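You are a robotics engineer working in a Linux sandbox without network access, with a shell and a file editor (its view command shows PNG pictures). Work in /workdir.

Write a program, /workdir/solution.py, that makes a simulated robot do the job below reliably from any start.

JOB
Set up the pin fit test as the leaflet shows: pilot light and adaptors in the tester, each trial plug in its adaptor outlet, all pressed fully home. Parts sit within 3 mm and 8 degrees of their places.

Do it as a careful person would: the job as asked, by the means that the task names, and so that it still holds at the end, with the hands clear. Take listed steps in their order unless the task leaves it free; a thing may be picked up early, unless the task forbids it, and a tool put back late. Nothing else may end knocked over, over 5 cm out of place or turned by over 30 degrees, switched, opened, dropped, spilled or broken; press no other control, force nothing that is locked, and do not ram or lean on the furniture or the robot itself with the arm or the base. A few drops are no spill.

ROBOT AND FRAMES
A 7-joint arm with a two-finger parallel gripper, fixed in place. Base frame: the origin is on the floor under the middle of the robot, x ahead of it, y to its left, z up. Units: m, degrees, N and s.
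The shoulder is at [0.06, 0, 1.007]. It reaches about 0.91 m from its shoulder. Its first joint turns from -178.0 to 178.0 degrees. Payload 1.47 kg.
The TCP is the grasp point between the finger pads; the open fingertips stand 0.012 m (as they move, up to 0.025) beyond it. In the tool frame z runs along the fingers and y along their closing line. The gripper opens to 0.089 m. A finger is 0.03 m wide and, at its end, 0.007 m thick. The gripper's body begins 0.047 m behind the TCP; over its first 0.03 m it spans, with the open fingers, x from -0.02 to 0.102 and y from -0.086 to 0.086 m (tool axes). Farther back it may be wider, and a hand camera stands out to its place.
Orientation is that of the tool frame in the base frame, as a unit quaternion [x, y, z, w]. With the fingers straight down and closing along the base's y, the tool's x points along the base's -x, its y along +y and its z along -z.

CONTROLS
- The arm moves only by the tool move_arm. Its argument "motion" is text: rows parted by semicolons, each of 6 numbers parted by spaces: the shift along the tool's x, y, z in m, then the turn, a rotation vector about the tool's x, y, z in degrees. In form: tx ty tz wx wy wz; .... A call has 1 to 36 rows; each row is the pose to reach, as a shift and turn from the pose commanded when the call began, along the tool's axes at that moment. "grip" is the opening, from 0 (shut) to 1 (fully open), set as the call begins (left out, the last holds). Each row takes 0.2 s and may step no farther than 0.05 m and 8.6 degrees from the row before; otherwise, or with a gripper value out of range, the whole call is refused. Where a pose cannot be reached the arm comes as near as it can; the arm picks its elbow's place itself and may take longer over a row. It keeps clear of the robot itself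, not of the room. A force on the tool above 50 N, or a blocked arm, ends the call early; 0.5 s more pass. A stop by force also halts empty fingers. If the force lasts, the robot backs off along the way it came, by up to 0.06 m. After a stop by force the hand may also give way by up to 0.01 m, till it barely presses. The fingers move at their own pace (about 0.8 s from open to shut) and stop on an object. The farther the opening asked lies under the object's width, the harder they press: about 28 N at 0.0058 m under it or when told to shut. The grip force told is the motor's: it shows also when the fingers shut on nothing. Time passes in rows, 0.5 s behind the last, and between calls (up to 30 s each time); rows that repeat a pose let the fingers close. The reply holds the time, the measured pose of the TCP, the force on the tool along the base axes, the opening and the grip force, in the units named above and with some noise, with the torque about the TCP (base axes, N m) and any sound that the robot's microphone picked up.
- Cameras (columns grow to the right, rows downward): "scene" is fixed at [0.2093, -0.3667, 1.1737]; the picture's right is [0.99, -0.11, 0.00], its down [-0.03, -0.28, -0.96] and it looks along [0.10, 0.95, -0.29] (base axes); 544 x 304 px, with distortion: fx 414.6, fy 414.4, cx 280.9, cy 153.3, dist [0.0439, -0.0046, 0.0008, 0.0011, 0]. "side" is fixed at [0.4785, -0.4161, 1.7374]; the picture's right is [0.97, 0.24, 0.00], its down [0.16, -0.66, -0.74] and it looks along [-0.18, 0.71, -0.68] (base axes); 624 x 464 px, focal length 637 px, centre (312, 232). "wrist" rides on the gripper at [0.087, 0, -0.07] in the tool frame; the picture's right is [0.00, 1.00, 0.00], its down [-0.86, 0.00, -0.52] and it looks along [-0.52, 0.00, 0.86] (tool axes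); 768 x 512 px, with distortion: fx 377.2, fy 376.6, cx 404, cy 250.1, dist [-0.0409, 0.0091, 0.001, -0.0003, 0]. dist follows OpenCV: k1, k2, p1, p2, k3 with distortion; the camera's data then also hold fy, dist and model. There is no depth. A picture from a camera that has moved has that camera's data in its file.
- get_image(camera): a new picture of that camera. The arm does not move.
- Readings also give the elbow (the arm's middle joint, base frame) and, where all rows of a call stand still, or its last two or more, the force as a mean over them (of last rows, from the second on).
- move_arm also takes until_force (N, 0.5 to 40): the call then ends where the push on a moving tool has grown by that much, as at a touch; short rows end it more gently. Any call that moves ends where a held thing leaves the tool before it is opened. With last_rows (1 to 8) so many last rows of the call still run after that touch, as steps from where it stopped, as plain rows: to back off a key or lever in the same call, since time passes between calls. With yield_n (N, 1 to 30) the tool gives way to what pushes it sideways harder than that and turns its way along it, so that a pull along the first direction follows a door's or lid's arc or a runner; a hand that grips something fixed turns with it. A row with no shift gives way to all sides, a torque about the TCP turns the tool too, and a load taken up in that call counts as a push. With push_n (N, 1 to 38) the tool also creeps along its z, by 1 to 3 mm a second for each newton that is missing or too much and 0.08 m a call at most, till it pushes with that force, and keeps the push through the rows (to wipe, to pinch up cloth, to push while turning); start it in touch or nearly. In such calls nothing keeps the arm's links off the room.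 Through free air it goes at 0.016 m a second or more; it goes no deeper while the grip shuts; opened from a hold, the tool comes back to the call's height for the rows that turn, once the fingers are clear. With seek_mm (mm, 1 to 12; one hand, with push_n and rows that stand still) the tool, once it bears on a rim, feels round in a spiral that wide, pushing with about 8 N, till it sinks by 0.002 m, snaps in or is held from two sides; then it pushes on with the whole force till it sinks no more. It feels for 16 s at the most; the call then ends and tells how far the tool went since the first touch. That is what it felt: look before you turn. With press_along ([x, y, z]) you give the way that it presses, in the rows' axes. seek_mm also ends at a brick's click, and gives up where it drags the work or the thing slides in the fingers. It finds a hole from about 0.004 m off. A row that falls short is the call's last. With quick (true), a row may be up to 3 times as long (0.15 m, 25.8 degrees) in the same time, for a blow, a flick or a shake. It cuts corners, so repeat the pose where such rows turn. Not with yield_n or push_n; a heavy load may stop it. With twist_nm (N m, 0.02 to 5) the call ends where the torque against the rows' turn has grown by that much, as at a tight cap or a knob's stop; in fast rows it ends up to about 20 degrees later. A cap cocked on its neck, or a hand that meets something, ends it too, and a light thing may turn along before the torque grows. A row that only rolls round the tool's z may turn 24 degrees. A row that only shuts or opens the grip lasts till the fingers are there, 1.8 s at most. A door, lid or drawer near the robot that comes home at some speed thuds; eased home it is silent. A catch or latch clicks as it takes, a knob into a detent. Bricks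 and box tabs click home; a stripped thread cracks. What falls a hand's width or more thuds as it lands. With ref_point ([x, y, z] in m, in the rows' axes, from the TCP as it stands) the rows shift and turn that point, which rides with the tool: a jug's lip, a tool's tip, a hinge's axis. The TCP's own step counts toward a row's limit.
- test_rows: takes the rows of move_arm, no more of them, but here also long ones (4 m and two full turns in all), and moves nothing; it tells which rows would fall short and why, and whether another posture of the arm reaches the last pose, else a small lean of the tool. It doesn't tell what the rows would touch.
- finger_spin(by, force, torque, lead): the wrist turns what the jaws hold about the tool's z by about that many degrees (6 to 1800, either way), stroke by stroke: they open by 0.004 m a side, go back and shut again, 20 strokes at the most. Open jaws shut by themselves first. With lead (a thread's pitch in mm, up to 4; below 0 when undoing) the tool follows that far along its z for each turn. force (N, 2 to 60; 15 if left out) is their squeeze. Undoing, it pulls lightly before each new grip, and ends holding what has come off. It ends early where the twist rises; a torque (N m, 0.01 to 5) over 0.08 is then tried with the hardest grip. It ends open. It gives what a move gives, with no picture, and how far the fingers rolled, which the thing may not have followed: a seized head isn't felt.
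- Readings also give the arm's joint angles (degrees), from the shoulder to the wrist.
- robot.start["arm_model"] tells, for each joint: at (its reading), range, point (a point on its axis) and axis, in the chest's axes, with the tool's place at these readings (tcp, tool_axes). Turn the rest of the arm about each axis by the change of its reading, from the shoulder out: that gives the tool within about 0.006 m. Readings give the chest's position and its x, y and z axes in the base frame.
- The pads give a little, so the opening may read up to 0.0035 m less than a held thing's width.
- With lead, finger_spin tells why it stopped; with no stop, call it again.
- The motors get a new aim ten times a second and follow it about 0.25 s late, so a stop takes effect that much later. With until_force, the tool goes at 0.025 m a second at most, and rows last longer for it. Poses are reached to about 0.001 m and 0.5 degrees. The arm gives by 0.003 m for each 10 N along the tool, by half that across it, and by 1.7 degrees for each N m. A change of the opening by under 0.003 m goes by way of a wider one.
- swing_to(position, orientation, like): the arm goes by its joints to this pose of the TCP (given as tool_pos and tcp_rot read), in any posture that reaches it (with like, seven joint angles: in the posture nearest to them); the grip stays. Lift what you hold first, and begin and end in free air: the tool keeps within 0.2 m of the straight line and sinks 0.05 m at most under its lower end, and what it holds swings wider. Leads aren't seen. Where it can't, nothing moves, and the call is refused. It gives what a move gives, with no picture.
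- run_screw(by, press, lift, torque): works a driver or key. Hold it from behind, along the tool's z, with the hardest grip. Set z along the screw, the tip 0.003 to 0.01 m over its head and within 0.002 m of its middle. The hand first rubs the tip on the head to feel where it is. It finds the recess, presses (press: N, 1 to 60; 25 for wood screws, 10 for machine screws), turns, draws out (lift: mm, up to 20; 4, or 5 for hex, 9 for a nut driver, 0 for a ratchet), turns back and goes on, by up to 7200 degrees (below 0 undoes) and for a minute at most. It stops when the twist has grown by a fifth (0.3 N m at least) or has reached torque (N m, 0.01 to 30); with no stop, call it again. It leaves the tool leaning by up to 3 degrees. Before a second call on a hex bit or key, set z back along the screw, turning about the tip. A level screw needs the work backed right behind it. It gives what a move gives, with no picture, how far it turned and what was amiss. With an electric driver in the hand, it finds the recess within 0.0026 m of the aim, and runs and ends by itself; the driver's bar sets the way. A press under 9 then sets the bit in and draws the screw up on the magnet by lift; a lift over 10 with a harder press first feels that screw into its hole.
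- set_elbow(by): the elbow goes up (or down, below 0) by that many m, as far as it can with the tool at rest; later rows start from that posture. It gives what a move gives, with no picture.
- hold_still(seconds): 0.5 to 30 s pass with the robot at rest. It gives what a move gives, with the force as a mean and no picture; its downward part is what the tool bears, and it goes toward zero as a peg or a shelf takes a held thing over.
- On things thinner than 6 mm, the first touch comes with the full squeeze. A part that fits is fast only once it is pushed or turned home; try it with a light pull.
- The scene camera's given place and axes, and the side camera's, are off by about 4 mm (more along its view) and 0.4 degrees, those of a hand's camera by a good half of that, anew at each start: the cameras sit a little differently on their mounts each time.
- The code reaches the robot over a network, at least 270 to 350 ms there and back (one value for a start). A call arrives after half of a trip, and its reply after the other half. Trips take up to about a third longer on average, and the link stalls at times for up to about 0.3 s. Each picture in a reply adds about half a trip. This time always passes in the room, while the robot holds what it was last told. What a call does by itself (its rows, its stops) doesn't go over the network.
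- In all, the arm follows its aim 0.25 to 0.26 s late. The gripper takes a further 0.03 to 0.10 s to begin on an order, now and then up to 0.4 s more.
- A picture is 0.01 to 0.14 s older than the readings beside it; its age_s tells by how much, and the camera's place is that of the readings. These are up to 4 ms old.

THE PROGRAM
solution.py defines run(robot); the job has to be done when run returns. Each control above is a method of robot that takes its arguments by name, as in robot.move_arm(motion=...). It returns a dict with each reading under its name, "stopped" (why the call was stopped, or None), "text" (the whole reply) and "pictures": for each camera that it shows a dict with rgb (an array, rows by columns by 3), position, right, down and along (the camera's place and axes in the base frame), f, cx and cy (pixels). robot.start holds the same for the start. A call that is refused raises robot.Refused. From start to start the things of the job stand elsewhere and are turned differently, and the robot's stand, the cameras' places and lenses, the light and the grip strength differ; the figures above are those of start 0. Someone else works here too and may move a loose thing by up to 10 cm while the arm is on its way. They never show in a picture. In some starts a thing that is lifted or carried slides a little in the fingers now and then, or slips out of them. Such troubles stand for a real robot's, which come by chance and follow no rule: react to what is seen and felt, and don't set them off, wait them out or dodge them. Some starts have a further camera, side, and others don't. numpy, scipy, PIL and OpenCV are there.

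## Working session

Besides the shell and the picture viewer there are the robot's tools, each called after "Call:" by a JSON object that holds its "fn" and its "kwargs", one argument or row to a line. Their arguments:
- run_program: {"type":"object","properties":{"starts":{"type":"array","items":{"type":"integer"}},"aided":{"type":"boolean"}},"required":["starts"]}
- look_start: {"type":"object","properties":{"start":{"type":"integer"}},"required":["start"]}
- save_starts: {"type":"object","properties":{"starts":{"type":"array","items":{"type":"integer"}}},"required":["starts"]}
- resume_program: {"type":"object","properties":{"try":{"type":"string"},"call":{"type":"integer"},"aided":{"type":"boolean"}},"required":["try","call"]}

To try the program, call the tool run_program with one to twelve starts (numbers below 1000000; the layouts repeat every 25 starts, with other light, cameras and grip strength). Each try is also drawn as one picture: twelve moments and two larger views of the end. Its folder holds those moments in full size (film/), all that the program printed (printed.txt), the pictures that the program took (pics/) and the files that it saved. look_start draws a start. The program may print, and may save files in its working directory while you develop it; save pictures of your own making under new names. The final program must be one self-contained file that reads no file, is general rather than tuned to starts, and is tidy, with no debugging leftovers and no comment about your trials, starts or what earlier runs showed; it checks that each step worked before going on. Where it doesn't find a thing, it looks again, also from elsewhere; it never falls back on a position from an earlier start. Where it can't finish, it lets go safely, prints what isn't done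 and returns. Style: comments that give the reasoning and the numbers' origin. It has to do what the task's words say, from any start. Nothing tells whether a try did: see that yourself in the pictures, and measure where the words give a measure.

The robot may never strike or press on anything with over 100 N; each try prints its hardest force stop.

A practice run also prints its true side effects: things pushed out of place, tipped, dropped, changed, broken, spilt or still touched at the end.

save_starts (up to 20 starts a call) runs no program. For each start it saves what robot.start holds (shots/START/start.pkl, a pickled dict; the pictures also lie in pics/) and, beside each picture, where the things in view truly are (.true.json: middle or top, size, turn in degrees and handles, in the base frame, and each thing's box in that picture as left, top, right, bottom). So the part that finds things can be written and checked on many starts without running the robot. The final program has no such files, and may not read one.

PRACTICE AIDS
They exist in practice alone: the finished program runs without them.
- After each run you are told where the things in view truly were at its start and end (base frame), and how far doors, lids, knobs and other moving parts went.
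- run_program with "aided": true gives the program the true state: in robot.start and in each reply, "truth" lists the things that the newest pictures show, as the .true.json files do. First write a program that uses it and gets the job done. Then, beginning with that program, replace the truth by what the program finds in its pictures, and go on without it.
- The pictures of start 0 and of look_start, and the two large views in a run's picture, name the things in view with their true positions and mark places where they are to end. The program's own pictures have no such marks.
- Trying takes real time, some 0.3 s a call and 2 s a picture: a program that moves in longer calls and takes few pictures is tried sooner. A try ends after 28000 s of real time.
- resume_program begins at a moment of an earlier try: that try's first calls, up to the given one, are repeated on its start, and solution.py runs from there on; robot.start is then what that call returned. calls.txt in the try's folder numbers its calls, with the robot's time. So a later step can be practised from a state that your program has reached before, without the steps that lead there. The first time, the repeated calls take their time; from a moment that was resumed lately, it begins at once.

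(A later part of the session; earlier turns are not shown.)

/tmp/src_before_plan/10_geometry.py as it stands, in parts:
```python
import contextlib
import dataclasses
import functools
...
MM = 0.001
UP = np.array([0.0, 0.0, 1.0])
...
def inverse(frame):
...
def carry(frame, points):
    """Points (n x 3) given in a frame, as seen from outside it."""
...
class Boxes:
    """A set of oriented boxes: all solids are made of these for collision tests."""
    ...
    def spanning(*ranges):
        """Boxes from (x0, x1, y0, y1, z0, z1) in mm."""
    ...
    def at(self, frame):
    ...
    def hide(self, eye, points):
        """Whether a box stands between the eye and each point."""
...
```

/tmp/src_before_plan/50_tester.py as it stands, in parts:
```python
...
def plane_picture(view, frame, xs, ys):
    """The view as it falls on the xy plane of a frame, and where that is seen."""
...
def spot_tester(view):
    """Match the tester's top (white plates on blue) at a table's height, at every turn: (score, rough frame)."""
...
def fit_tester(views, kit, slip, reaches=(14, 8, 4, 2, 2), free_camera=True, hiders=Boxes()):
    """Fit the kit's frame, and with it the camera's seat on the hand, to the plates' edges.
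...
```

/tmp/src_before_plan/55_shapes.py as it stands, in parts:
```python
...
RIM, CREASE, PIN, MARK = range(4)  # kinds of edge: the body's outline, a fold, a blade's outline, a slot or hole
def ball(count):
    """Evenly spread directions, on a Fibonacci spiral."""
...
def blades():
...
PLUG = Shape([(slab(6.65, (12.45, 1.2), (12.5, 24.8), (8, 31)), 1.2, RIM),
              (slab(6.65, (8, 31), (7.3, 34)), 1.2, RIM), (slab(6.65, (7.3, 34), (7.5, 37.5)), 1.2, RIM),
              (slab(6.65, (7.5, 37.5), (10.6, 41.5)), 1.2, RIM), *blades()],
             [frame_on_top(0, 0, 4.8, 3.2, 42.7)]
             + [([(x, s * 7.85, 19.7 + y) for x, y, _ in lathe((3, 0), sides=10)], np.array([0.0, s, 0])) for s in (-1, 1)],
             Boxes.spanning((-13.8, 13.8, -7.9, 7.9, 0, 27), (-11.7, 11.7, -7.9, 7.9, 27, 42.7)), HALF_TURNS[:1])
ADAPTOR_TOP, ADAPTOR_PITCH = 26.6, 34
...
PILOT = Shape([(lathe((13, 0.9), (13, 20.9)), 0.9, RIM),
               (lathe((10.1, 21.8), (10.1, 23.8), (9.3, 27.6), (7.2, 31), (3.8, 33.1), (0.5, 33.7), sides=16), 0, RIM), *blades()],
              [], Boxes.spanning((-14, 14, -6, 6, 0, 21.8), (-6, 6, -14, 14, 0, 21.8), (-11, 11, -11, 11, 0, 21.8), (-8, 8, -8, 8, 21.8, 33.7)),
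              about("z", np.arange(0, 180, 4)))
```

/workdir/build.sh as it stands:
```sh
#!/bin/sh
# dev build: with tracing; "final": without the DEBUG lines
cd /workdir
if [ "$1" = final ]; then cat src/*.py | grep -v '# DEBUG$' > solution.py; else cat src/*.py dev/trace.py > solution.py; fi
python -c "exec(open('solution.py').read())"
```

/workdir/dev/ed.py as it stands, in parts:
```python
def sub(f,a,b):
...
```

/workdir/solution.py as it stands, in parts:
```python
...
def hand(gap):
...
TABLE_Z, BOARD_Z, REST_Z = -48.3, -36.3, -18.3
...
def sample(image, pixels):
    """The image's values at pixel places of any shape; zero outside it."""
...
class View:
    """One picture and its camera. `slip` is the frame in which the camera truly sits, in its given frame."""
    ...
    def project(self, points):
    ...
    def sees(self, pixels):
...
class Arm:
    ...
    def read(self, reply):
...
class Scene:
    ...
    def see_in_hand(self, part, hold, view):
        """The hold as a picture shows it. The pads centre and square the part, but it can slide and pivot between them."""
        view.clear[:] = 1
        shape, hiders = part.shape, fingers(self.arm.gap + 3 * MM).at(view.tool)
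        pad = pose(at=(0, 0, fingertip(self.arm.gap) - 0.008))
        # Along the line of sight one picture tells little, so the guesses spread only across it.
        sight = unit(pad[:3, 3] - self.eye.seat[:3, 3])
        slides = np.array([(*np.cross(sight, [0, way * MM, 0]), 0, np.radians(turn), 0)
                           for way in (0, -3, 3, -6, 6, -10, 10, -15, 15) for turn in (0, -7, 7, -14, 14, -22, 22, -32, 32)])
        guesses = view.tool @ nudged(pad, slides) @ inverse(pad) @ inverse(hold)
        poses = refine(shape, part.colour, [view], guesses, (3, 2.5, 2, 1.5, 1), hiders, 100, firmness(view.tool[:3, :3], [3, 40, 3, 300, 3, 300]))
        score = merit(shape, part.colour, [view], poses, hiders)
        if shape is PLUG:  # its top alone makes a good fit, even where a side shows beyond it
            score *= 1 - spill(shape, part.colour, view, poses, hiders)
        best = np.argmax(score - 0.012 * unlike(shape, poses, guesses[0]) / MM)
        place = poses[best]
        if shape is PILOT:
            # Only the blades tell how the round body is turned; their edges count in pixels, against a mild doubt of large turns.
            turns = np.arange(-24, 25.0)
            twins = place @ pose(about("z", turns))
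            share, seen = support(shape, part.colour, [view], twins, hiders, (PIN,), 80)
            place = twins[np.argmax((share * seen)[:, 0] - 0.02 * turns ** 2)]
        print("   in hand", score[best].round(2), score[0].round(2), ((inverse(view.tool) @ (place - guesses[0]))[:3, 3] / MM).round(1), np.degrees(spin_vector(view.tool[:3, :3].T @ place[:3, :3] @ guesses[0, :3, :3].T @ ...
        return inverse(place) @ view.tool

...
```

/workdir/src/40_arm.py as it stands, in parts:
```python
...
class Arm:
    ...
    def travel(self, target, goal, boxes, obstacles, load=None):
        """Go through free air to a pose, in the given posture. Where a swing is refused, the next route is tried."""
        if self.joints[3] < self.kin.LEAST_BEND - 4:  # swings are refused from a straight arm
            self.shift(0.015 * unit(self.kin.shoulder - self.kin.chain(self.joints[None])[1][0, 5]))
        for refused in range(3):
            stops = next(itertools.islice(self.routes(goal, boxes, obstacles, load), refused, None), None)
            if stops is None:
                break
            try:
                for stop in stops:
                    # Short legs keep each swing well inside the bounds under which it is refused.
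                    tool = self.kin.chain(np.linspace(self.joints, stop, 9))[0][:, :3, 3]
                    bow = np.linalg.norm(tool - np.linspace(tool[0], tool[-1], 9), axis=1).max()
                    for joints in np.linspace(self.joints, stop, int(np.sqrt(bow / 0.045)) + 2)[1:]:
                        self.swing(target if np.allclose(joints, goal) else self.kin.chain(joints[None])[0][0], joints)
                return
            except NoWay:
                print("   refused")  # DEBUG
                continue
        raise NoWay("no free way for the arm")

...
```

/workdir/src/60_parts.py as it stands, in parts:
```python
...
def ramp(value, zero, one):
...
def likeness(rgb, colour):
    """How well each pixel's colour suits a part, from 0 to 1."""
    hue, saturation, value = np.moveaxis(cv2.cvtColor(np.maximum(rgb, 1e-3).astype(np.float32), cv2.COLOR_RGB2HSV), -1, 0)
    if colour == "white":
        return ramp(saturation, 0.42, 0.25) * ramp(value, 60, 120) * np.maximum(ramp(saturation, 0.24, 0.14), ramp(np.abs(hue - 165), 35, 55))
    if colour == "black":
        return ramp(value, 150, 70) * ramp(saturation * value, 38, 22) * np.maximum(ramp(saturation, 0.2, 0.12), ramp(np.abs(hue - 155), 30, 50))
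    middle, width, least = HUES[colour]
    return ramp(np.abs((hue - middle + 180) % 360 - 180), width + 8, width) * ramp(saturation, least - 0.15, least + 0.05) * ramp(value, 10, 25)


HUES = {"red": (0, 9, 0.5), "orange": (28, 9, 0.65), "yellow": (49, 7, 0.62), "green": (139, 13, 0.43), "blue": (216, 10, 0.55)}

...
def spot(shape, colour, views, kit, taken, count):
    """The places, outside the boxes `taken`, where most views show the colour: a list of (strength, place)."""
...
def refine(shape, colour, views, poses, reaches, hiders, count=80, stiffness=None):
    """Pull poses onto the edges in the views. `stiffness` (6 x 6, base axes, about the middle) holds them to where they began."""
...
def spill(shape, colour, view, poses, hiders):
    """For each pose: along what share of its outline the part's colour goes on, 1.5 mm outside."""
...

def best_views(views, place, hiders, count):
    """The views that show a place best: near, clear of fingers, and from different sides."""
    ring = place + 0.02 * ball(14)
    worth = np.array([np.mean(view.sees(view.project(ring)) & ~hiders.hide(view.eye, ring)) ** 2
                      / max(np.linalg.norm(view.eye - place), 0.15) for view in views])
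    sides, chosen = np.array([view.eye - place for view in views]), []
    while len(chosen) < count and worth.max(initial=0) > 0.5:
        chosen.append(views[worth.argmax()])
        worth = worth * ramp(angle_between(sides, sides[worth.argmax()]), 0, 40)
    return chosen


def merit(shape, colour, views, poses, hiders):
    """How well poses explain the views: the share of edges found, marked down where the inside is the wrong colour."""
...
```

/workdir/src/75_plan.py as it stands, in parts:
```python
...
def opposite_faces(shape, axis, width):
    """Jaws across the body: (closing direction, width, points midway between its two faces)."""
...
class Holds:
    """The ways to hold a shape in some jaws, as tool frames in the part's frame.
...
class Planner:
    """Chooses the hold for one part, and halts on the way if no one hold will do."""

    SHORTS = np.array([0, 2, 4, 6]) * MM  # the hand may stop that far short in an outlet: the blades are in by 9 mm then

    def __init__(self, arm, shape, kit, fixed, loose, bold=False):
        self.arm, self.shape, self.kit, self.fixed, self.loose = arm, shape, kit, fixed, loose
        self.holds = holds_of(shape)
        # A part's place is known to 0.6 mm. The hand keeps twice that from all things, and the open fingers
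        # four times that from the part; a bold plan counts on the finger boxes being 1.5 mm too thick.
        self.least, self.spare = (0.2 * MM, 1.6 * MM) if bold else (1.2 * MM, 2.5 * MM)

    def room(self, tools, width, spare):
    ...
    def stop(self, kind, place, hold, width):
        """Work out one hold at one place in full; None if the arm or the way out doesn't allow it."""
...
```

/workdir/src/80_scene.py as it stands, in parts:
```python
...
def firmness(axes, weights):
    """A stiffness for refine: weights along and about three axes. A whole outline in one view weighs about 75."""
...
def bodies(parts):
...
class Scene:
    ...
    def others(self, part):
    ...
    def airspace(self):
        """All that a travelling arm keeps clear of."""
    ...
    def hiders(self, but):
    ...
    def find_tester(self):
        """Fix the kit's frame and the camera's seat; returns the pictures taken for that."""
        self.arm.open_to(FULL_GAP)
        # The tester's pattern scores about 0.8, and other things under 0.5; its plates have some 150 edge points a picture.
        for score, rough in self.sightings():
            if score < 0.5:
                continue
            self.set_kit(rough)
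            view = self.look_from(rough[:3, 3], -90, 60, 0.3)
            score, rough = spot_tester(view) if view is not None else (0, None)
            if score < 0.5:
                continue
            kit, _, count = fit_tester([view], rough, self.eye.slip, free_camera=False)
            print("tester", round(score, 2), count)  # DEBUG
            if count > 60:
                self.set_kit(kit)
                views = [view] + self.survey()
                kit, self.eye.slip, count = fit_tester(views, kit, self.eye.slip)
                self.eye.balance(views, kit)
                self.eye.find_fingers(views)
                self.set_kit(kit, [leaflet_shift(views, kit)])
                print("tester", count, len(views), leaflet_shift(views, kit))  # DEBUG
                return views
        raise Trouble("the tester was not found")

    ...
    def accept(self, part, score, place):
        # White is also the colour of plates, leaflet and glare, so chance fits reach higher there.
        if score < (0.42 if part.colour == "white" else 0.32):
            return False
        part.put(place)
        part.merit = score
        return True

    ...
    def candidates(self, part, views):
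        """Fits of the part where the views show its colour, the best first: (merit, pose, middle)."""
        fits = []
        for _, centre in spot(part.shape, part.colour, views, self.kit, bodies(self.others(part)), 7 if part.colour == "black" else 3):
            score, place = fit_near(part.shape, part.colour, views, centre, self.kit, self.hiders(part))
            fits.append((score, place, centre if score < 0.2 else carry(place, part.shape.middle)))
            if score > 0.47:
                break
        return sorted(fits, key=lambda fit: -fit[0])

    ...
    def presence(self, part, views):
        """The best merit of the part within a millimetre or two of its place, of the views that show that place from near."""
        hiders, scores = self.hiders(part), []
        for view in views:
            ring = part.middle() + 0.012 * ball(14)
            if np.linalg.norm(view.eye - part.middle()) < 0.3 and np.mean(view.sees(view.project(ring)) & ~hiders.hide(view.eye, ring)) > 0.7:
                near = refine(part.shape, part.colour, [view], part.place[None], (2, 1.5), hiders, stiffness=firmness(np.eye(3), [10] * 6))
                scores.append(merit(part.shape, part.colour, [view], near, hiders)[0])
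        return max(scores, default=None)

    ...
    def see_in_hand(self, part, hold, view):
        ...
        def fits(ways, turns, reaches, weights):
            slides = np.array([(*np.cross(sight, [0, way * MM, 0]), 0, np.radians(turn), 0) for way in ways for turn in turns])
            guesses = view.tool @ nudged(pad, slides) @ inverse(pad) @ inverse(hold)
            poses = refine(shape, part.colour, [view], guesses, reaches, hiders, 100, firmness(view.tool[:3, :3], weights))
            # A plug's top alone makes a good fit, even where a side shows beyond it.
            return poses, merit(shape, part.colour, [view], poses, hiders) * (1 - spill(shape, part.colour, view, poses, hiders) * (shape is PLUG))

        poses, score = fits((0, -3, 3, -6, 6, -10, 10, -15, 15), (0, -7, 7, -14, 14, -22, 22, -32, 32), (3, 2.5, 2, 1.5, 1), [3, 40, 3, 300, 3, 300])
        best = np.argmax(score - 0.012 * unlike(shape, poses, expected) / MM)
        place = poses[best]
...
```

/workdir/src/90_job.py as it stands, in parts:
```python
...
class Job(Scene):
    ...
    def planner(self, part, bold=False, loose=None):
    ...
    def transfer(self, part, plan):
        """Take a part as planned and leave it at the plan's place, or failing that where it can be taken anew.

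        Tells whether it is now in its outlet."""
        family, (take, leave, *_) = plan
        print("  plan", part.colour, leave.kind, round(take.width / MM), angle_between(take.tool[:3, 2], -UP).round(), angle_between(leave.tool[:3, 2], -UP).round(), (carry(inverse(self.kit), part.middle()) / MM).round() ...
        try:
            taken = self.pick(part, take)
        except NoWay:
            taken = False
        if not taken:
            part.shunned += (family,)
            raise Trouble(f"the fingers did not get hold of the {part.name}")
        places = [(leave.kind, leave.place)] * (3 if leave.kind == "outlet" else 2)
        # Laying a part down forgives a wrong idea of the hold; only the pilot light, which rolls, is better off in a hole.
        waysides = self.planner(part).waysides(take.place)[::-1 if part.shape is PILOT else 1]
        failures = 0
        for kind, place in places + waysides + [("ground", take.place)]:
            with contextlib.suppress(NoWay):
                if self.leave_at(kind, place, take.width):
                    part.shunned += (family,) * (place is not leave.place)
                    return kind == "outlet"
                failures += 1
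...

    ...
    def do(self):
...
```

```bash
cd /workdir; cat src/30_view.py src/50_tester.py; ./build.sh final; awk 'length>140' solution.py | wc -l; awk 'length>130' solution.py | wc -l; awk 'length>120' solution.py | wc -l; wc solution.py; grep -n -i -E "start|trial|run[s ]|tried|earlier" solution.py
```

```text
# ---------------------------------------------------------------- pictures

WHITE = 222  # all colour tests are set for pictures in which the tester's plates are this bright


def camera_frame(picture):
    axes = np.c_[picture["right"], picture["down"], picture["along"]]
    return pose(Rotation.from_matrix(axes).as_matrix(), picture["position"])


def sample(image, pixels):
    """The image's values at pixel places of any shape; zero outside it."""
    flat = np.ascontiguousarray(pixels, np.float32).reshape(-1, 2)
    count, width = len(flat), 1024  # remap takes no side over 32767
    flat = np.concatenate([flat, np.zeros((width - count % width, 2), np.float32)]).reshape(-1, width, 2)
    values = cv2.remap(image, flat, None, cv2.INTER_LINEAR)
    return values.reshape((-1,) + image.shape[2:])[:count].reshape(pixels.shape[:-1] + image.shape[2:])


class View:
    """One picture and its camera. `slip` is the frame in which the camera truly sits, in its given frame."""

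    def __init__(self, picture, tool=None, gain=None):
        self.raw = np.asarray(picture["rgb"], np.uint8)
        # Until the camera's exposure is known, the brightest 3 % of the picture are taken to be white.
        self.gain = np.clip(WHITE / np.percentile(self.raw.mean(-1), 97), 1, 4) if gain is None else gain
        self.given, self.tool = camera_frame(picture), tool
        self.focal = np.array([picture["f"], picture.get("fy", picture["f"])])
        self.centre = np.array([picture["cx"], picture["cy"]])
        self.lens = np.asarray(picture.get("dist", np.zeros(5)), float)
        self.clear = np.ones(self.raw.shape[:2], np.float32)  # 0 where the fingers are in the way
        self.cells = None                                     # see votes
        self.mount(np.eye(4))

    @property
    def rgb(self):
        return self.raw * np.asarray(self.gain, np.float32)

    def mount(self, slip):
        self.frame = self.given @ slip
        self.eye = self.frame[:3, 3]

    def project(self, points):
        local = (points - self.eye) @ self.frame[:3, :3]
        depth = np.maximum(local[..., 2], 1e-3)
        # Far outside the picture the lens formula folds back, so the rays are cut off there.
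        x, y = np.clip(local[..., 0] / depth, -1.6, 1.6), np.clip(local[..., 1] / depth, -1.6, 1.6)
        k1, k2, p1, p2, k3 = self.lens
        r2 = x * x + y * y
        gain = 1 + r2 * (k1 + r2 * (k2 + r2 * k3))
        bent = np.stack([x * gain + 2 * p1 * x * y + p2 * (r2 + 2 * x * x),
                         y * gain + p1 * (r2 + 2 * y * y) + 2 * p2 * x * y], -1)
        return bent * self.focal + self.centre

    def sees(self, pixels):
        return sample(self.clear, pixels) > 0.99


# ---------------------------------------------------------------- finding the tester

def plane_picture(view, frame, xs, ys):
    """The view as it falls on the xy plane of a frame, and where that is seen."""
    grid = np.stack([*np.meshgrid(xs, ys), np.zeros((len(ys), len(xs)))], -1)
    pixels = view.project(grid @ frame[:3, :3].T + frame[:3, 3])
    return sample(view.rgb, pixels), view.sees(pixels)


def spot_tester(view):
    """Match the tester's top (white plates on blue) at a table's height, at every turn: (score, rough frame)."""
    cell, height = 5 * MM, 0.8
    xs, ys = np.arange(-0.9, 1.0, cell), np.arange(-1.0, 1.0, cell)
    rgb, seen = plane_picture(view, pose(at=(0, 0, height)), xs, ys)
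    red, green, blue = np.moveaxis(rgb, -1, 0)
    level = rgb.sum(-1) + 30
    is_blue = np.clip(((blue - red) / level - 0.06) / 0.08, 0, 1) * np.clip((blue - green) / level / 0.04, 0, 1) * seen
    is_white = np.clip(1.5 - np.ptp(rgb, axis=-1) / level / 0.08, 0, 1) * np.clip(level / 150 - 1, 0, 1) * seen
    image = (is_blue - is_white).astype(np.float32)
    # Only the few places where much blue and white lie together are tried.
    lure = cv2.blur(is_blue, (25, 25)) * np.sqrt(np.abs(cv2.blur(is_white, (13, 13))))
    padded, span = np.pad(image, 40), np.arange(-23, 24) * cell / MM
    best = (0.0, None)
    for _ in range(4):
        row, column = np.unravel_index(lure.argmax(), lure.shape)
        lure[max(row - 14, 0):row + 15, max(column - 14, 0):column + 15] = 0
        # The tester faces the robot, give or take a quarter turn.
        facing = np.degrees(np.arctan2(ys[row], xs[column])) - 90
        for yaw in facing + np.arange(-85, 86, 5):
            turned = np.stack(np.meshgrid(span, span), -1) @ about("z", yaw)[:2, :2]
            x, y = turned[..., 0], turned[..., 1]
            plates = np.any([(x > x0) & (x < x1) & (y > y0) & (y < y1) for x0, x1, y0, y1 in PLATES], 0)
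            body = (np.abs(x) < 100) & (np.abs(y) < 48) & ~plates
            pattern = (body / body.sum() - plates / plates.sum()).astype(np.float32) / 2
            score = cv2.matchTemplate(padded[row:row + 81, column:column + 81], pattern, cv2.TM_CCORR)
            down, right = np.unravel_index(score.argmax(), score.shape)
            if score[down, right] > best[0]:
                place = (xs[column] + (right - 17) * cell, ys[row] + (down - 17) * cell, height)
                best = (float(score[down, right]), pose(about("z", yaw), place))
    return best


def outline(rectangles, z, spacing, corner):
    """Points along rectangles (mm), clear of their round corners, and the outward direction at each."""
    points, outward = [], []
    for x0, x1, y0, y1 in rectangles:
        for x in np.linspace(x0 + corner, x1 - corner, max(1, round((x1 - x0) / spacing))):
            points += [(x, y0, z), (x, y1, z)]
            outward += [(0, -1, 0), (0, 1, 0)]
        for y in np.linspace(y0 + corner, y1 - corner, max(1, round((y1 - y0) / spacing))):
            points += [(x0, y, z), (x1, y, z)]
            outward += [(-1, 0, 0), (1, 0, 0)]
    return np.array(points) * MM, np.array(outward, float)


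def across(view, points, tangents, outward):
    """Pixels of points on an edge, and the edge's outward normal in the picture."""
    pixels = view.project(points)
    along = unit(view.project(points + 1e-4 * tangents) - pixels)
    normal = np.stack([-along[..., 1], along[..., 0]], -1)
    side = np.sum((view.project(points + 1e-4 * outward) - pixels) * normal, -1, keepdims=True)
    return pixels, np.where(side < 0, -normal, normal)


def peak(strength, places):
    """Place and height of each row's highest value, between the samples by a parabola."""
    k = strength[..., 1:-1].argmax(-1)[..., None] + 1
    a, b, c = (np.take_along_axis(strength, k + i, -1)[..., 0] for i in (-1, 0, 1))
    shift = np.clip(0.5 * (a - c) / np.minimum(a - 2 * b + c, -1e-9), -1, 1)
    return places[k[..., 0]] + shift * (places[1] - places[0]), b


PLATE_EDGES = outline(PLATES, 0, 4, 5)


def plate_edges(view, kit, reach, hiders):
    """Where the plates' edges are found in a view: (which were, their pixels, their normals)."""
    points, outward = carry(kit, PLATE_EDGES[0]), PLATE_EDGES[1] @ kit[:3, :3].T
    pixels, normal = across(view, points, np.cross(outward, UP), outward)
    places = np.arange(-reach - 1, reach + 1.1, 0.5)
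    profile = sample(view.rgb, pixels[:, None] + places[:, None] * normal[:, None])[..., 0]
    offset, fall = peak(-2 * ndimage.gaussian_filter1d(profile, 1.5, order=1), places)
    found = pixels + offset[:, None] * normal
    inside, outside = sample(view.rgb, found - 2.5 * normal), sample(view.rgb, found + 2.5 * normal)
    good = ((fall > 10) & (outside[:, 2] > 1.1 * outside[:, 0]) & (inside[:, 0] > 0.7 * inside[:, 2])
            & view.sees(found - 4 * normal) & view.sees(found + 4 * normal) & ~hiders.hide(view.eye, points))
    return good, found, normal


def fit_tester(views, kit, slip, reaches=(14, 8, 4, 2, 2), free_camera=True, hiders=Boxes()):
    """Fit the kit's frame, and with it the camera's seat on the hand, to the plates' edges.

    Returns both and the count of edge points that fit within a pixel."""
    # Priors, in pixels a metre or radian: the kit stands level and stays where no edge moves it;
    # the camera is off by some 3 mm and 0.3 degrees.
    stiff = np.r_[200, 200, 200, 1e4, 1e4, 20, [100 if free_camera else 1e6] * 3, [60 if free_camera else 1e6] * 3]
    start, state, fitting = slip, np.zeros(12), 0

    def misses(state, marks):
        frame, out = nudged(kit, state[:6]), []
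        for view, (good, found, normal) in zip(views, marks):
            view.mount(nudged(start, state[6:]))
            out.append(np.sum((view.project(carry(frame, PLATE_EDGES[0])) - found) * normal, 1)[good])
        return np.concatenate(out)

    for reach in reaches:
        for view in views:
            view.mount(nudged(start, state[6:]))
        marks = [plate_edges(view, nudged(kit, state[:6]), reach, hiders) for view in views]
        for _ in range(3):
            miss = misses(state, marks)
            slope = np.stack([(misses(state + 1e-5 * step, marks) - miss) / 1e-5 for step in np.eye(12)], 1)
            weight = 1 / (1 + (miss / (0.2 * reach)) ** 2)
            state = state - np.linalg.solve(slope.T @ (weight[:, None] * slope) + np.diag(stiff ** 2),
                                            slope.T @ (weight * miss) + stiff ** 2 * state)
        fitting = int(np.sum(np.abs(misses(state, marks)) < 1))
    return nudged(kit, state[:6]), nudged(start, state[6:]), fitting


def leaflet_shift(views, kit):
    """How far the leaflet stands to the right of its usual place: its white ends show against cloth and wall."""
    frame, xs = kit @ LEAFLET_PLANE, np.arange(-300, 400, 2) * MM
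    pictures = [plane_picture(view, frame, xs, np.arange(60, 170, 5) * MM) for view in views if carry(inverse(frame), view.eye)[2] > 0.05]
    white = sum((rgb.min(-1) * seen).sum(0) for rgb, seen in pictures) / (sum(seen.sum(0) for _, seen in pictures) + 1)
    rise = np.clip(ndimage.gaussian_filter1d(white + 0 * xs, 1.5, order=1), -15, 15)
    shifts = np.arange(-100, 101) * MM
    score = np.interp(LEAFLET_ENDS[0] * MM + shifts, xs, rise) - np.interp(LEAFLET_ENDS[1] * MM + shifts, xs, rise)
    return shifts[np.argmax(score - 20 * np.abs(shifts))]


9
30
100
  2094  14866 116061 solution.py
116:            start, ray = (eye - frame[:3, 3]) @ frame[:3, :3], (points - eye) @ frame[:3, :3]
118:            a, b = (-half - start) / ray, (half - start) / ray
151:    """Forward and inverse kinematics from robot.start["arm_model"], for many poses at once."""
157:    def __init__(self, start):
158:        model = start["arm_model"]
159:        chest = pose(np.array(start["chest axes"]).T, start["chest position"])
364:        self.robot, self.kin = robot, Kinematics(robot.start)
366:        self.read(robot.start)
415:        start = self.tool[:3, 3]
416:        for place in np.linspace(start, target[:3, 3], int(np.linalg.norm(target[:3, 3] - start) // stride) + 2)[1:]:
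495:        """Go through free air to a pose, in the given posture. Where a swing is refused, the next route is tried."""
540:    # Only the few places where much blue and white lie together are tried.
617:    start, state, fitting = slip, np.zeros(12), 0
622:            view.mount(nudged(start, state[6:]))
628:            view.mount(nudged(start, state[6:]))
637:    return nudged(kit, state[:6]), nudged(start, state[6:]), fitting
757:        start = at + 0.3 * MM * (out + ray)
760:            height, rate = planes[:, :3] @ start[i].T + planes[:, 3:], planes[:, :3] @ ray[i].T
832:# Where a part's middle can be: over the table, whose edges run 35 mm outside the board's front and right side,
1117:        camera = camera_frame(arm.robot.start["pictures"]["wrist"])
1431:    def plan(self, start, goals, shunned=()):
1436:        taking = self.rate(start, anyhow) + 2 * np.sum(self.holds.family[:, None] == np.array(shunned), 1)
1437:        places, ends = [("ground", start)] + [("outlet", goal) for goal in goals], [False] + [True] * len(goals)
1440:            costs, halts = [taking] + [self.rate_outlet(goal, anyhow) for goal in goals], self.waysides(start)
1545:        yield from sorted((spot_tester(View(picture)) for picture in self.arm.robot.start["pictures"].values()), key=lambda found: -found[0])
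1546:        first = np.array(self.arm.robot.start["joint angles"])
```

```bash
cd /workdir; cat > dev/lint.py <<'EOF'
import ast,re,collections
src=open('/workdir/solution.py').read(); tree=ast.parse(src)
loads=collections.Counter()
for n in ast.walk(tree):
    if isinstance(n,ast.Name) and isinstance(n.ctx,ast.Load): loads[n.id]+=1
    if isinstance(n,ast.Attribute) and isinstance(n.ctx,ast.Load): loads[n.attr]+=1
for n in ast.walk(tree):
    if isinstance(n,(ast.FunctionDef,ast.ClassDef)) and not loads[n.name] and not n.name.startswith('__'): print('unused def',n.name)
    if isinstance(n,ast.Attribute) and isinstance(n.ctx,ast.Store) and not loads[n.attr]: print('unused attr',n.attr,n.lineno)
    if isinstance(n,ast.Name) and isinstance(n.ctx,ast.Store) and not loads[n.id] and n.id!='_': print('unused name',n.id,n.lineno)
    if isinstance(n,ast.alias) and not loads[n.asname or n.name]: print('unused import',n.name)
    if isinstance(n,ast.FunctionDef):
        used={m.id for m in ast.walk(n) if isinstance(m,ast.Name) and isinstance(m.ctx,ast.Load)}
        for m in ast.walk(n):
            if isinstance(m,ast.Name) and isinstance(m.ctx,ast.Store) and m.id not in used and m.id!='_': print('unused local',n.name,m.id,m.lineno)
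        for a in n.args.args:
            if a.arg not in used and a.arg!='self': print('unused arg',n.name,a.arg)
for i,l in enumerate(src.split('\n'),1):
    if len(l)>130: print(i,len(l),l.strip())
EOF
python dev/lint.py
```

```text
unused def run
485 137 fine = np.concatenate([np.linspace(a, b, int(np.abs(b - a).max() // 1.5) + 4) for a, b in zip([self.joints] + stops, stops)])
643 138 pictures = [plane_picture(view, frame, xs, np.arange(60, 170, 5) * MM) for view in views if carry(inverse(frame), view.eye)[2] > 0.05]
680 131 return [(x - half_x, y - half_y, z), (x + half_x, y - half_y, z), (x + half_x, y + half_y, z), (x - half_x, y + half_y, z)], UP
783 131 (lathe((10.1, 21.8), (10.1, 23.8), (9.3, 27.6), (7.2, 31), (3.8, 33.1), (0.5, 33.7), sides=16), 0, RIM), *blades()],
784 144 [], Boxes.spanning((-14, 14, -6, 6, 0, 21.8), (-6, 6, -14, 14, 0, 21.8), (-11, 11, -11, 11, 0, 21.8), (-8, 8, -8, 8, 21.8, 33.7)),
798 142 return ramp(saturation, 0.42, 0.25) * ramp(value, 60, 120) * np.maximum(ramp(saturation, 0.24, 0.14), ramp(np.abs(hue - 165), 35, 55))
800 145 return ramp(value, 150, 70) * ramp(saturation * value, 38, 22) * np.maximum(ramp(saturation, 0.2, 0.12), ramp(np.abs(hue - 155), 30, 50))
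802 144 return ramp(np.abs((hue - middle + 180) % 360 - 180), width + 8, width) * ramp(saturation, least - 0.15, least + 0.05) * ramp(value, 10, 25)
834 134 SPACE = np.stack(np.meshgrid(np.arange(-410, 310, 4), np.arange(-198, 150, 4), np.arange(TABLE_Z + 7, 34, 4), indexing="ij"), -1) * MM
860 134 sums, clear = cv2.integral((like * view.clear).astype(np.float32), sdepth=cv2.CV_32F), cv2.integral(view.clear, sdepth=cv2.CV_32F)
863 135 share = sum(sign * sample(sums, at) for at, sign in corners) / np.maximum(sum(sign * sample(clear, at) for at, sign in corners), 1)
931 142 layers = np.array([(cv2.blur(layer * seen, (fine, fine)) * 40)[fine // 2::fine, fine // 2::fine] for layer in layers]).astype(np.int8)
959 131 probes = shape.middle + (np.array([[0, 0, 0.025], [0, 0, -0.025]]) if shape is PILOT else 0.025 * np.r_[np.eye(3), -np.eye(3)])
1088 134 score = merit(shape, colour, views, poses, hiders) * ramp(depth, 12 * MM, 3 * MM) * (0.75 + 0.25 * ramp(depth, -10 * MM, -3 * MM))
1252 132 return centre, np.sqrt((touch * np.sum((face - centre[:, None]) ** 2, -1)).sum(1) / count), np.where(touch, depth, 0).max(1)
1259 131 return Holds(shape, [opposite_faces(shape, *jaws) for jaws in ((x, 35.9), (y, 65.8), (z, ADAPTOR_TOP))], range(-24, 25, 6))
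1391 133 """What it costs to leave the part at a place, by hold: a leaning hand enters a hole badly, and a lying pilot light rolls."""
1516 135 return sum((part.shape.solid.at(part.place) for part in self.others(but) if not part.home and part.place is not None), Boxes())
1545 141 yield from sorted((spot_tester(View(picture)) for picture in self.arm.robot.start["pictures"].values()), key=lambda found: -found[0])
1654 135 for _, centre in spot(part.shape, part.colour, views, self.kit, bodies(self.others(part)), 7 if part.colour == "black" else 3):
1691 142 if np.linalg.norm(view.eye - part.middle()) < 0.3 and np.mean(view.sees(view.project(ring)) & ~hiders.hide(view.eye, ring)) > 0.7:
1692 139 near = refine(part.shape, part.colour, [view], part.place[None], (2, 1.5), hiders, stiffness=firmness(np.eye(3), [10] * 6))
1698 138 scores = {part: self.presence(part, views) for part in self.parts if not part.home and part.place is not None and part.alarms < 3}
1718 147 return poses, merit(shape, part.colour, [view], poses, hiders) * (1 - spill(shape, part.colour, view, poses, hiders) * (shape is PLUG))
1720 149 poses, score = fits((0, -3, 3, -6, 6, -10, 10, -15, 15), (0, -7, 7, -14, 14, -22, 22, -32, 32), (3, 2.5, 2, 1.5, 1), [3, 40, 3, 300, 3, 300])
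1724 132 # A part that hangs by a corner sits askew, and may have swung far round; it takes a clearly better fit to believe that.
1791 131 """Raise the held part over all loose ones. One from near the table's edge is brought inward, where a fall does no harm."""
1856 133 """Carry the held part over a place, see how it sits in the fingers by now, and leave it there; tells whether that worked."""
1860 137 stop = self.planner(part).stop(kind, place, self.hold, width) or self.planner(part, True).stop(kind, place, self.hold, width)
1934 132 arm.travel(over, joints[0], hand(arm.gap) + Boxes.spanning((-30, 30, -30, 30, 0, 70)), self.airspace(), np.zeros(3))
```

```bash
cd /workdir; cp -r src /tmp/src_before_tidy; python - <<'EOF'
exec(open('/workdir/dev/ed.py').read())
sub('10_geometry.py','import contextlib\n','''"""Sets up the pin fit test: the pilot light and two adaptors in the tester, and four plugs in the adaptors.

The hand's camera fixes the tester's frame by its white plates, and finds each part by fitting a model of it to
the edges in two or more pictures. Then, in the leaflet's order, each part is looked at closely, taken with a hold
that also suits its outlet (or set down on the way and taken anew), looked at in the fingers, entered lightly,
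and pressed home with the shut fingertips. After any mishap the part is looked for again and the step begun anew.

Lengths are in metres unless marked MM or said to be in mm; angles are in degrees unless said to be radians.
"""

import contextlib
''')
sub('40_arm.py','''            fine = np.concatenate([np.linspace(a, b, int(np.abs(b - a).max() // 1.5) + 4) for a, b in zip([self.joints] + stops, stops)])
''','''            legs = zip([self.joints] + stops, stops)
            fine = np.concatenate([np.linspace(a, b, int(np.abs(b - a).max() // 1.5) + 4) for a, b in legs])
''')
sub('50_tester.py','''    pictures = [plane_picture(view, frame, xs, np.arange(60, 170, 5) * MM) for view in views if carry(inverse(frame), view.eye)[2] > 0.05]
''','''    pictures = [plane_picture(view, frame, xs, np.arange(60, 170, 5) * MM)
                for view in views if carry(inverse(frame), view.eye)[2] > 0.05]
''')
sub('55_shapes.py','''    return [(x - half_x, y - half_y, z), (x + half_x, y - half_y, z), (x + half_x, y + half_y, z), (x - half_x, y + half_y, z)], UP
''','''    return [(x + sx * half_x, y + sy * half_y, z) for sx, sy in ((-1, -1), (1, -1), (1, 1), (-1, 1))], UP
''')
sub('55_shapes.py','''(0.5, 33.7), sides=16), 0, RIM), *blades()],
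              [], Boxes.spanning((-14, 14, -6, 6, 0, 21.8), (-6, 6, -14, 14, 0, 21.8), (-11, 11, -11, 11, 0, 21.8), (-8, 8, -8, 8, 21.8, 33.7)),
''','''(0.5, 33.7), sides=16), 0, RIM),
               *blades()], [],
              Boxes.spanning((-14, 14, -6, 6, 0, 21.8), (-6, 6, -14, 14, 0, 21.8), (-11, 11, -11, 11, 0, 21.8),
                             (-8, 8, -8, 8, 21.8, 33.7)),
''')
sub('60_parts.py','''    if colour == "white":
        return ramp(saturation, 0.42, 0.25) * ramp(value, 60, 120) * np.maximum(ramp(saturation, 0.24, 0.14), ramp(np.abs(hue - 165), 35, 55))
    if colour == "black":
        return ramp(value, 150, 70) * ramp(saturation * value, 38, 22) * np.maximum(ramp(saturation, 0.2, 0.12), ramp(np.abs(hue - 155), 30, 50))
    middle, width, least = HUES[colour]
    return ramp(np.abs((hue - middle + 180) % 360 - 180), width + 8, width) * ramp(saturation, least - 0.15, least + 0.05) * ramp(value, 10, 25)


HUES = {''','''    # White and black may be tinted by the light, but not with the board's grey green, whose hue is about 160.
    if colour == "white":
        unlike_board = np.maximum(ramp(saturation, 0.24, 0.14), ramp(np.abs(hue - 165), 35, 55))
        return ramp(saturation, 0.42, 0.25) * ramp(value, 60, 120) * unlike_board
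    if colour == "black":
        unlike_board = np.maximum(ramp(saturation, 0.2, 0.12), ramp(np.abs(hue - 155), 30, 50))
        return ramp(value, 150, 70) * ramp(saturation * value, 38, 22) * unlike_board
    middle, width, least = HUES[colour]
    off = np.abs((hue - middle + 180) % 360 - 180)
    return ramp(off, width + 8, width) * ramp(saturation, least - 0.15, least + 0.05) * ramp(value, 10, 25)


# Of each plastic, lit and in shade: its hue, how far that strays, and its least saturation.
HUES = {''')
sub('60_parts.py','''SPACE = np.stack(np.meshgrid(np.arange(-410, 310, 4), np.arange(-198, 150, 4), np.arange(TABLE_Z + 7, 34, 4), indexing="ij"), -1) * MM
''','''SPACE = np.stack(np.mgrid[-410:310:4, -198:150:4, TABLE_Z + 7:34:4], -1) * MM
''')
sub('60_parts.py','''    sums, clear = cv2.integral((like * view.clear).astype(np.float32), sdepth=cv2.CV_32F), cv2.integral(view.clear, sdepth=cv2.CV_32F)
''','''    tables = [cv2.integral(image.astype(np.float32), sdepth=cv2.CV_32F) for image in (like * view.clear, view.clear)]
''')
sub('60_parts.py','''    share = sum(sign * sample(sums, at) for at, sign in corners) / np.maximum(sum(sign * sample(clear, at) for at, sign in corners), 1)
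''','''    coloured, clear = (sum(sign * sample(table, at) for at, sign in corners) for table in tables)
    share = coloured / np.maximum(clear, 1)
''')
sub('60_parts.py','''        layers = np.array([(cv2.blur(layer * seen, (fine, fine)) * 40)[fine // 2::fine, fine // 2::fine] for layer in layers]).astype(np.int8)
''','''        layers = np.array([cv2.blur(layer * seen, (fine, fine))[fine // 2::fine, fine // 2::fine] for layer in layers])
        layers = (40 * layers).astype(np.int8)  # bytes add up fastest
''')
sub('60_parts.py','''    probes = shape.middle + (np.array([[0, 0, 0.025], [0, 0, -0.025]]) if shape is PILOT else 0.025 * np.r_[np.eye(3), -np.eye(3)])
''','''    probes = shape.middle + 0.025 * (np.array([UP, -UP]) if shape is PILOT else np.r_[np.eye(3), -np.eye(3)])
''')
sub('60_parts.py','''    score = merit(shape, colour, views, poses, hiders) * ramp(depth, 12 * MM, 3 * MM) * (0.75 + 0.25 * ramp(depth, -10 * MM, -3 * MM))
''','''    likely = ramp(depth, 12 * MM, 3 * MM) * (0.75 + 0.25 * ramp(depth, -10 * MM, -3 * MM))
    score = merit(shape, colour, views, poses, hiders) * likely
''')
sub('75_plan.py','''        return centre, np.sqrt((touch * np.sum((face - centre[:, None]) ** 2, -1)).sum(1) / count), np.where(touch, depth, 0).max(1)
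''','''        spread = np.sqrt((touch * np.sum((face - centre[:, None]) ** 2, -1)).sum(1) / count)
        return centre, spread, np.where(touch, depth, 0).max(1)
''')
sub('75_plan.py','''        return Holds(shape, [opposite_faces(shape, *jaws) for jaws in ((x, 35.9), (y, 65.8), (z, ADAPTOR_TOP))], range(-24, 25, 6))
''','''        jaws = [opposite_faces(shape, axis, width) for axis, width in ((x, 35.9), (y, 65.8), (z, ADAPTOR_TOP))]
        return Holds(shape, jaws, range(-24, 25, 6))
''')
sub('75_plan.py','''        """What it costs to leave the part at a place, by hold: a leaning hand enters a hole badly, and a lying pilot light rolls."""
''','''        """The cost of a halt, by hold: a leaning hand enters a hole badly, and a lying pilot light rolls."""
''')
sub('75_plan.py','''    """Chooses the hold for one part, and halts on the way if no one hold will do."""
''','''    """Chooses the hold for one part, and halts on the way if no one hold will do.

    Costs rank the choices: 0 is ideal, and each tight clearance, small patch or awkward posture adds about 1."""
''')
sub('80_scene.py','''        return sum((part.shape.solid.at(part.place) for part in self.others(but) if not part.home and part.place is not None), Boxes())
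''','''        parts = [part for part in self.others(but) if not part.home and part.place is not None]
        return sum((part.shape.solid.at(part.place) for part in parts), Boxes())
''')
sub('80_scene.py','''        yield from sorted((spot_tester(View(picture)) for picture in self.arm.robot.start["pictures"].values()), key=lambda found: -found[0])
''','''        pictures = self.arm.robot.start["pictures"].values()
        yield from sorted((spot_tester(View(picture)) for picture in pictures), key=lambda found: -found[0])
''')
sub('80_scene.py','''        fits = []
        for _, centre in spot(part.shape, part.colour, views, self.kit, bodies(self.others(part)), 7 if part.colour == "black" else 3):
''','''        fits, count = [], 7 if part.colour == "black" else 3  # shadows and cloth give black many false spots
        for _, centre in spot(part.shape, part.colour, views, self.kit, bodies(self.others(part)), count):
''')
sub('80_scene.py','''        hiders, scores = self.hiders(part), []
        for view in views:
            ring = part.middle() + 0.012 * ball(14)
            if np.linalg.norm(view.eye - part.middle()) < 0.3 and np.mean(view.sees(view.project(ring)) & ~hiders.hide(view.eye, ring)) > 0.7:
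                near = refine(part.shape, part.colour, [view], part.place[None], (2, 1.5), hiders, stiffness=firmness(np.eye(3), [10] * 6))
''','''        hiders, scores, firm = self.hiders(part), [], firmness(np.eye(3), [10] * 6)
        for view in views:
            if np.linalg.norm(view.eye - part.middle()) < 0.3 and share_in_sight(view, part.middle(), 0.012, hiders) > 0.7:
                near = refine(part.shape, part.colour, [view], part.place[None], (2, 1.5), hiders, stiffness=firm)
''')
sub('60_parts.py','''def best_views(views, place, hiders, count):
    """The views that show a place best: near, clear of fingers, and from different sides."""
    ring = place + 0.02 * ball(14)
    worth = np.array([np.mean(view.sees(view.project(ring)) & ~hiders.hide(view.eye, ring)) ** 2
                      / max(np.linalg.norm(view.eye - place), 0.15) for view in views])
''','''def share_in_sight(view, place, radius, hiders):
    ring = place + radius * ball(14)
    return np.mean(view.sees(view.project(ring)) & ~hiders.hide(view.eye, ring))


def best_views(views, place, hiders, count):
    """The views that show a place best: near, clear of fingers, and from different sides."""
    worth = np.array([share_in_sight(view, place, 0.02, hiders) ** 2 / max(np.linalg.norm(view.eye - place), 0.15)
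                      for view in views])
''')
sub('80_scene.py','''        scores = {part: self.presence(part, views) for part in self.parts if not part.home and part.place is not None and part.alarms < 3}
''','''        scores = {part: self.presence(part, views)
                  for part in self.parts if not part.home and part.place is not None and part.alarms < 3}
''')
sub('80_scene.py','''            # A plug's top alone makes a good fit, even where a side shows beyond it.
            return poses, merit(shape, part.colour, [view], poses, hiders) * (1 - spill(shape, part.colour, view, poses, hiders) * (shape is PLUG))

        poses, score = fits((0, -3, 3, -6, 6, -10, 10, -15, 15), (0, -7, 7, -14, 14, -22, 22, -32, 32), (3, 2.5, 2, 1.5, 1), [3, 40, 3, 300, 3, 300])
''','''            score = merit(shape, part.colour, [view], poses, hiders)
            if shape is PLUG:  # its top alone makes a good fit, even where a side shows beyond it
                score *= 1 - spill(shape, part.colour, view, poses, hiders)
            return poses, score

        poses, score = fits((0, -3, 3, -6, 6, -10, 10, -15, 15), (0, -7, 7, -14, 14, -22, 22, -32, 32),
                            (3, 2.5, 2, 1.5, 1), [3, 40, 3, 300, 3, 300])
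''')
sub('80_scene.py','''            # A part that hangs by a corner sits askew, and may have swung far round; it takes a clearly better fit to believe that.
''','''            # A part that hangs by a corner sits askew and may have swung far round; only a clearly better fit shows that.
''')
sub('80_scene.py','''                kit, self.eye.slip, count = fit_tester(views, kit, self.eye.slip)
''','''                kit, self.eye.slip, _ = fit_tester(views, kit, self.eye.slip)
''')
sub('80_scene.py','''        # White is also the colour of plates, leaflet and glare, so chance fits reach higher there.
''','''        # True fits have a merit of 0.45 to 0.7, chance fits of under 0.3. White is also the colour of plates,
        # leaflet and glare, so chance fits reach higher there.
''')
sub('90_job.py','''        """Raise the held part over all loose ones. One from near the table's edge is brought inward, where a fall does no harm."""
''','''        """Raise the held part over all loose ones; one from near the table's edge goes inward, lest it fall off."""
''')
sub('90_job.py','''        """Carry the held part over a place, see how it sits in the fingers by now, and leave it there; tells whether that worked."""
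''','''        """Carry the held part over a place, see how it sits in the fingers, and leave it there; tells whether it could."""
''')
sub('90_job.py','''            stop = self.planner(part).stop(kind, place, self.hold, width) or self.planner(part, True).stop(kind, place, self.hold, width)
''','''            stop = (self.planner(part).stop(kind, place, self.hold, width)
                    or self.planner(part, True).stop(kind, place, self.hold, width))
''')
sub('90_job.py','''            with contextlib.suppress(NoWay):
                arm.travel(over, joints[0], hand(arm.gap) + Boxes.spanning((-30, 30, -30, 30, 0, 70)), self.airspace(), np.zeros(3))
''','''            load = Boxes.spanning((-30, 30, -30, 30, 0, 70))  # any part, however it hangs
            with contextlib.suppress(NoWay):
                arm.travel(over, joints[0], hand(arm.gap) + load, self.airspace(), np.zeros(3))
''')
sub('40_arm.py','''                print("   refused")  # DEBUG
                continue
''','''                print("   refused")  # DEBUG
                continue
''')
EOF
./build.sh final; python dev/lint.py; python - <<'EOF'
import glob
A={};B={}
for f in sorted(glob.glob('/tmp/src_before_tidy/*.py')): exec(open(f).read(),A)
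exec(open('/workdir/solution.py').read(),B)
import numpy as np
print(A['SPACE'].shape,B['SPACE'].shape,np.abs(A['SPACE']-B['SPACE']).max(),(A['OPEN_SPACE']!=B['OPEN_SPACE']).sum())
for s in ('PLUG','ADAPTOR','PILOT'): print(all(np.allclose(a,b) for a,b in zip(A[s].edges,B[s].edges)),np.allclose(A[s].solid.halves,B[s].solid.halves))
rgb=np.random.default_rng(0).uniform(0,255,(100,100,3))
print([np.abs(A['likeness'](rgb,c)-B['likeness'](rgb,c)).max() for c in ('white','black','red')])
EOF
export OMP_NUM_THREADS=1; python dev/t42.py 'fit_white_016*'
```

```text
unused def run
(180, 87, 19, 3) (180, 87, 19, 3) 0.0 0
True True
True True
True True
[np.float32(0.0), np.float32(0.0), np.float32(0.0)]
good 17 median 0.64 lowest ['016s20/730:0.52', '016s20/212:0.53', '016s21/216:0.56', '016s20/276:0.56', '016s20/51:0.57', '016s21/150:0.58', '016s19/787:0.63']
bad []
false ['016s20/284:0.15', '016s20/801:0.15', '016s20/809:0.17']
2.5 s each
```

```bash
cd /workdir; ./build.sh; cp -r src /tmp/src019
```

```text
(no output)
```

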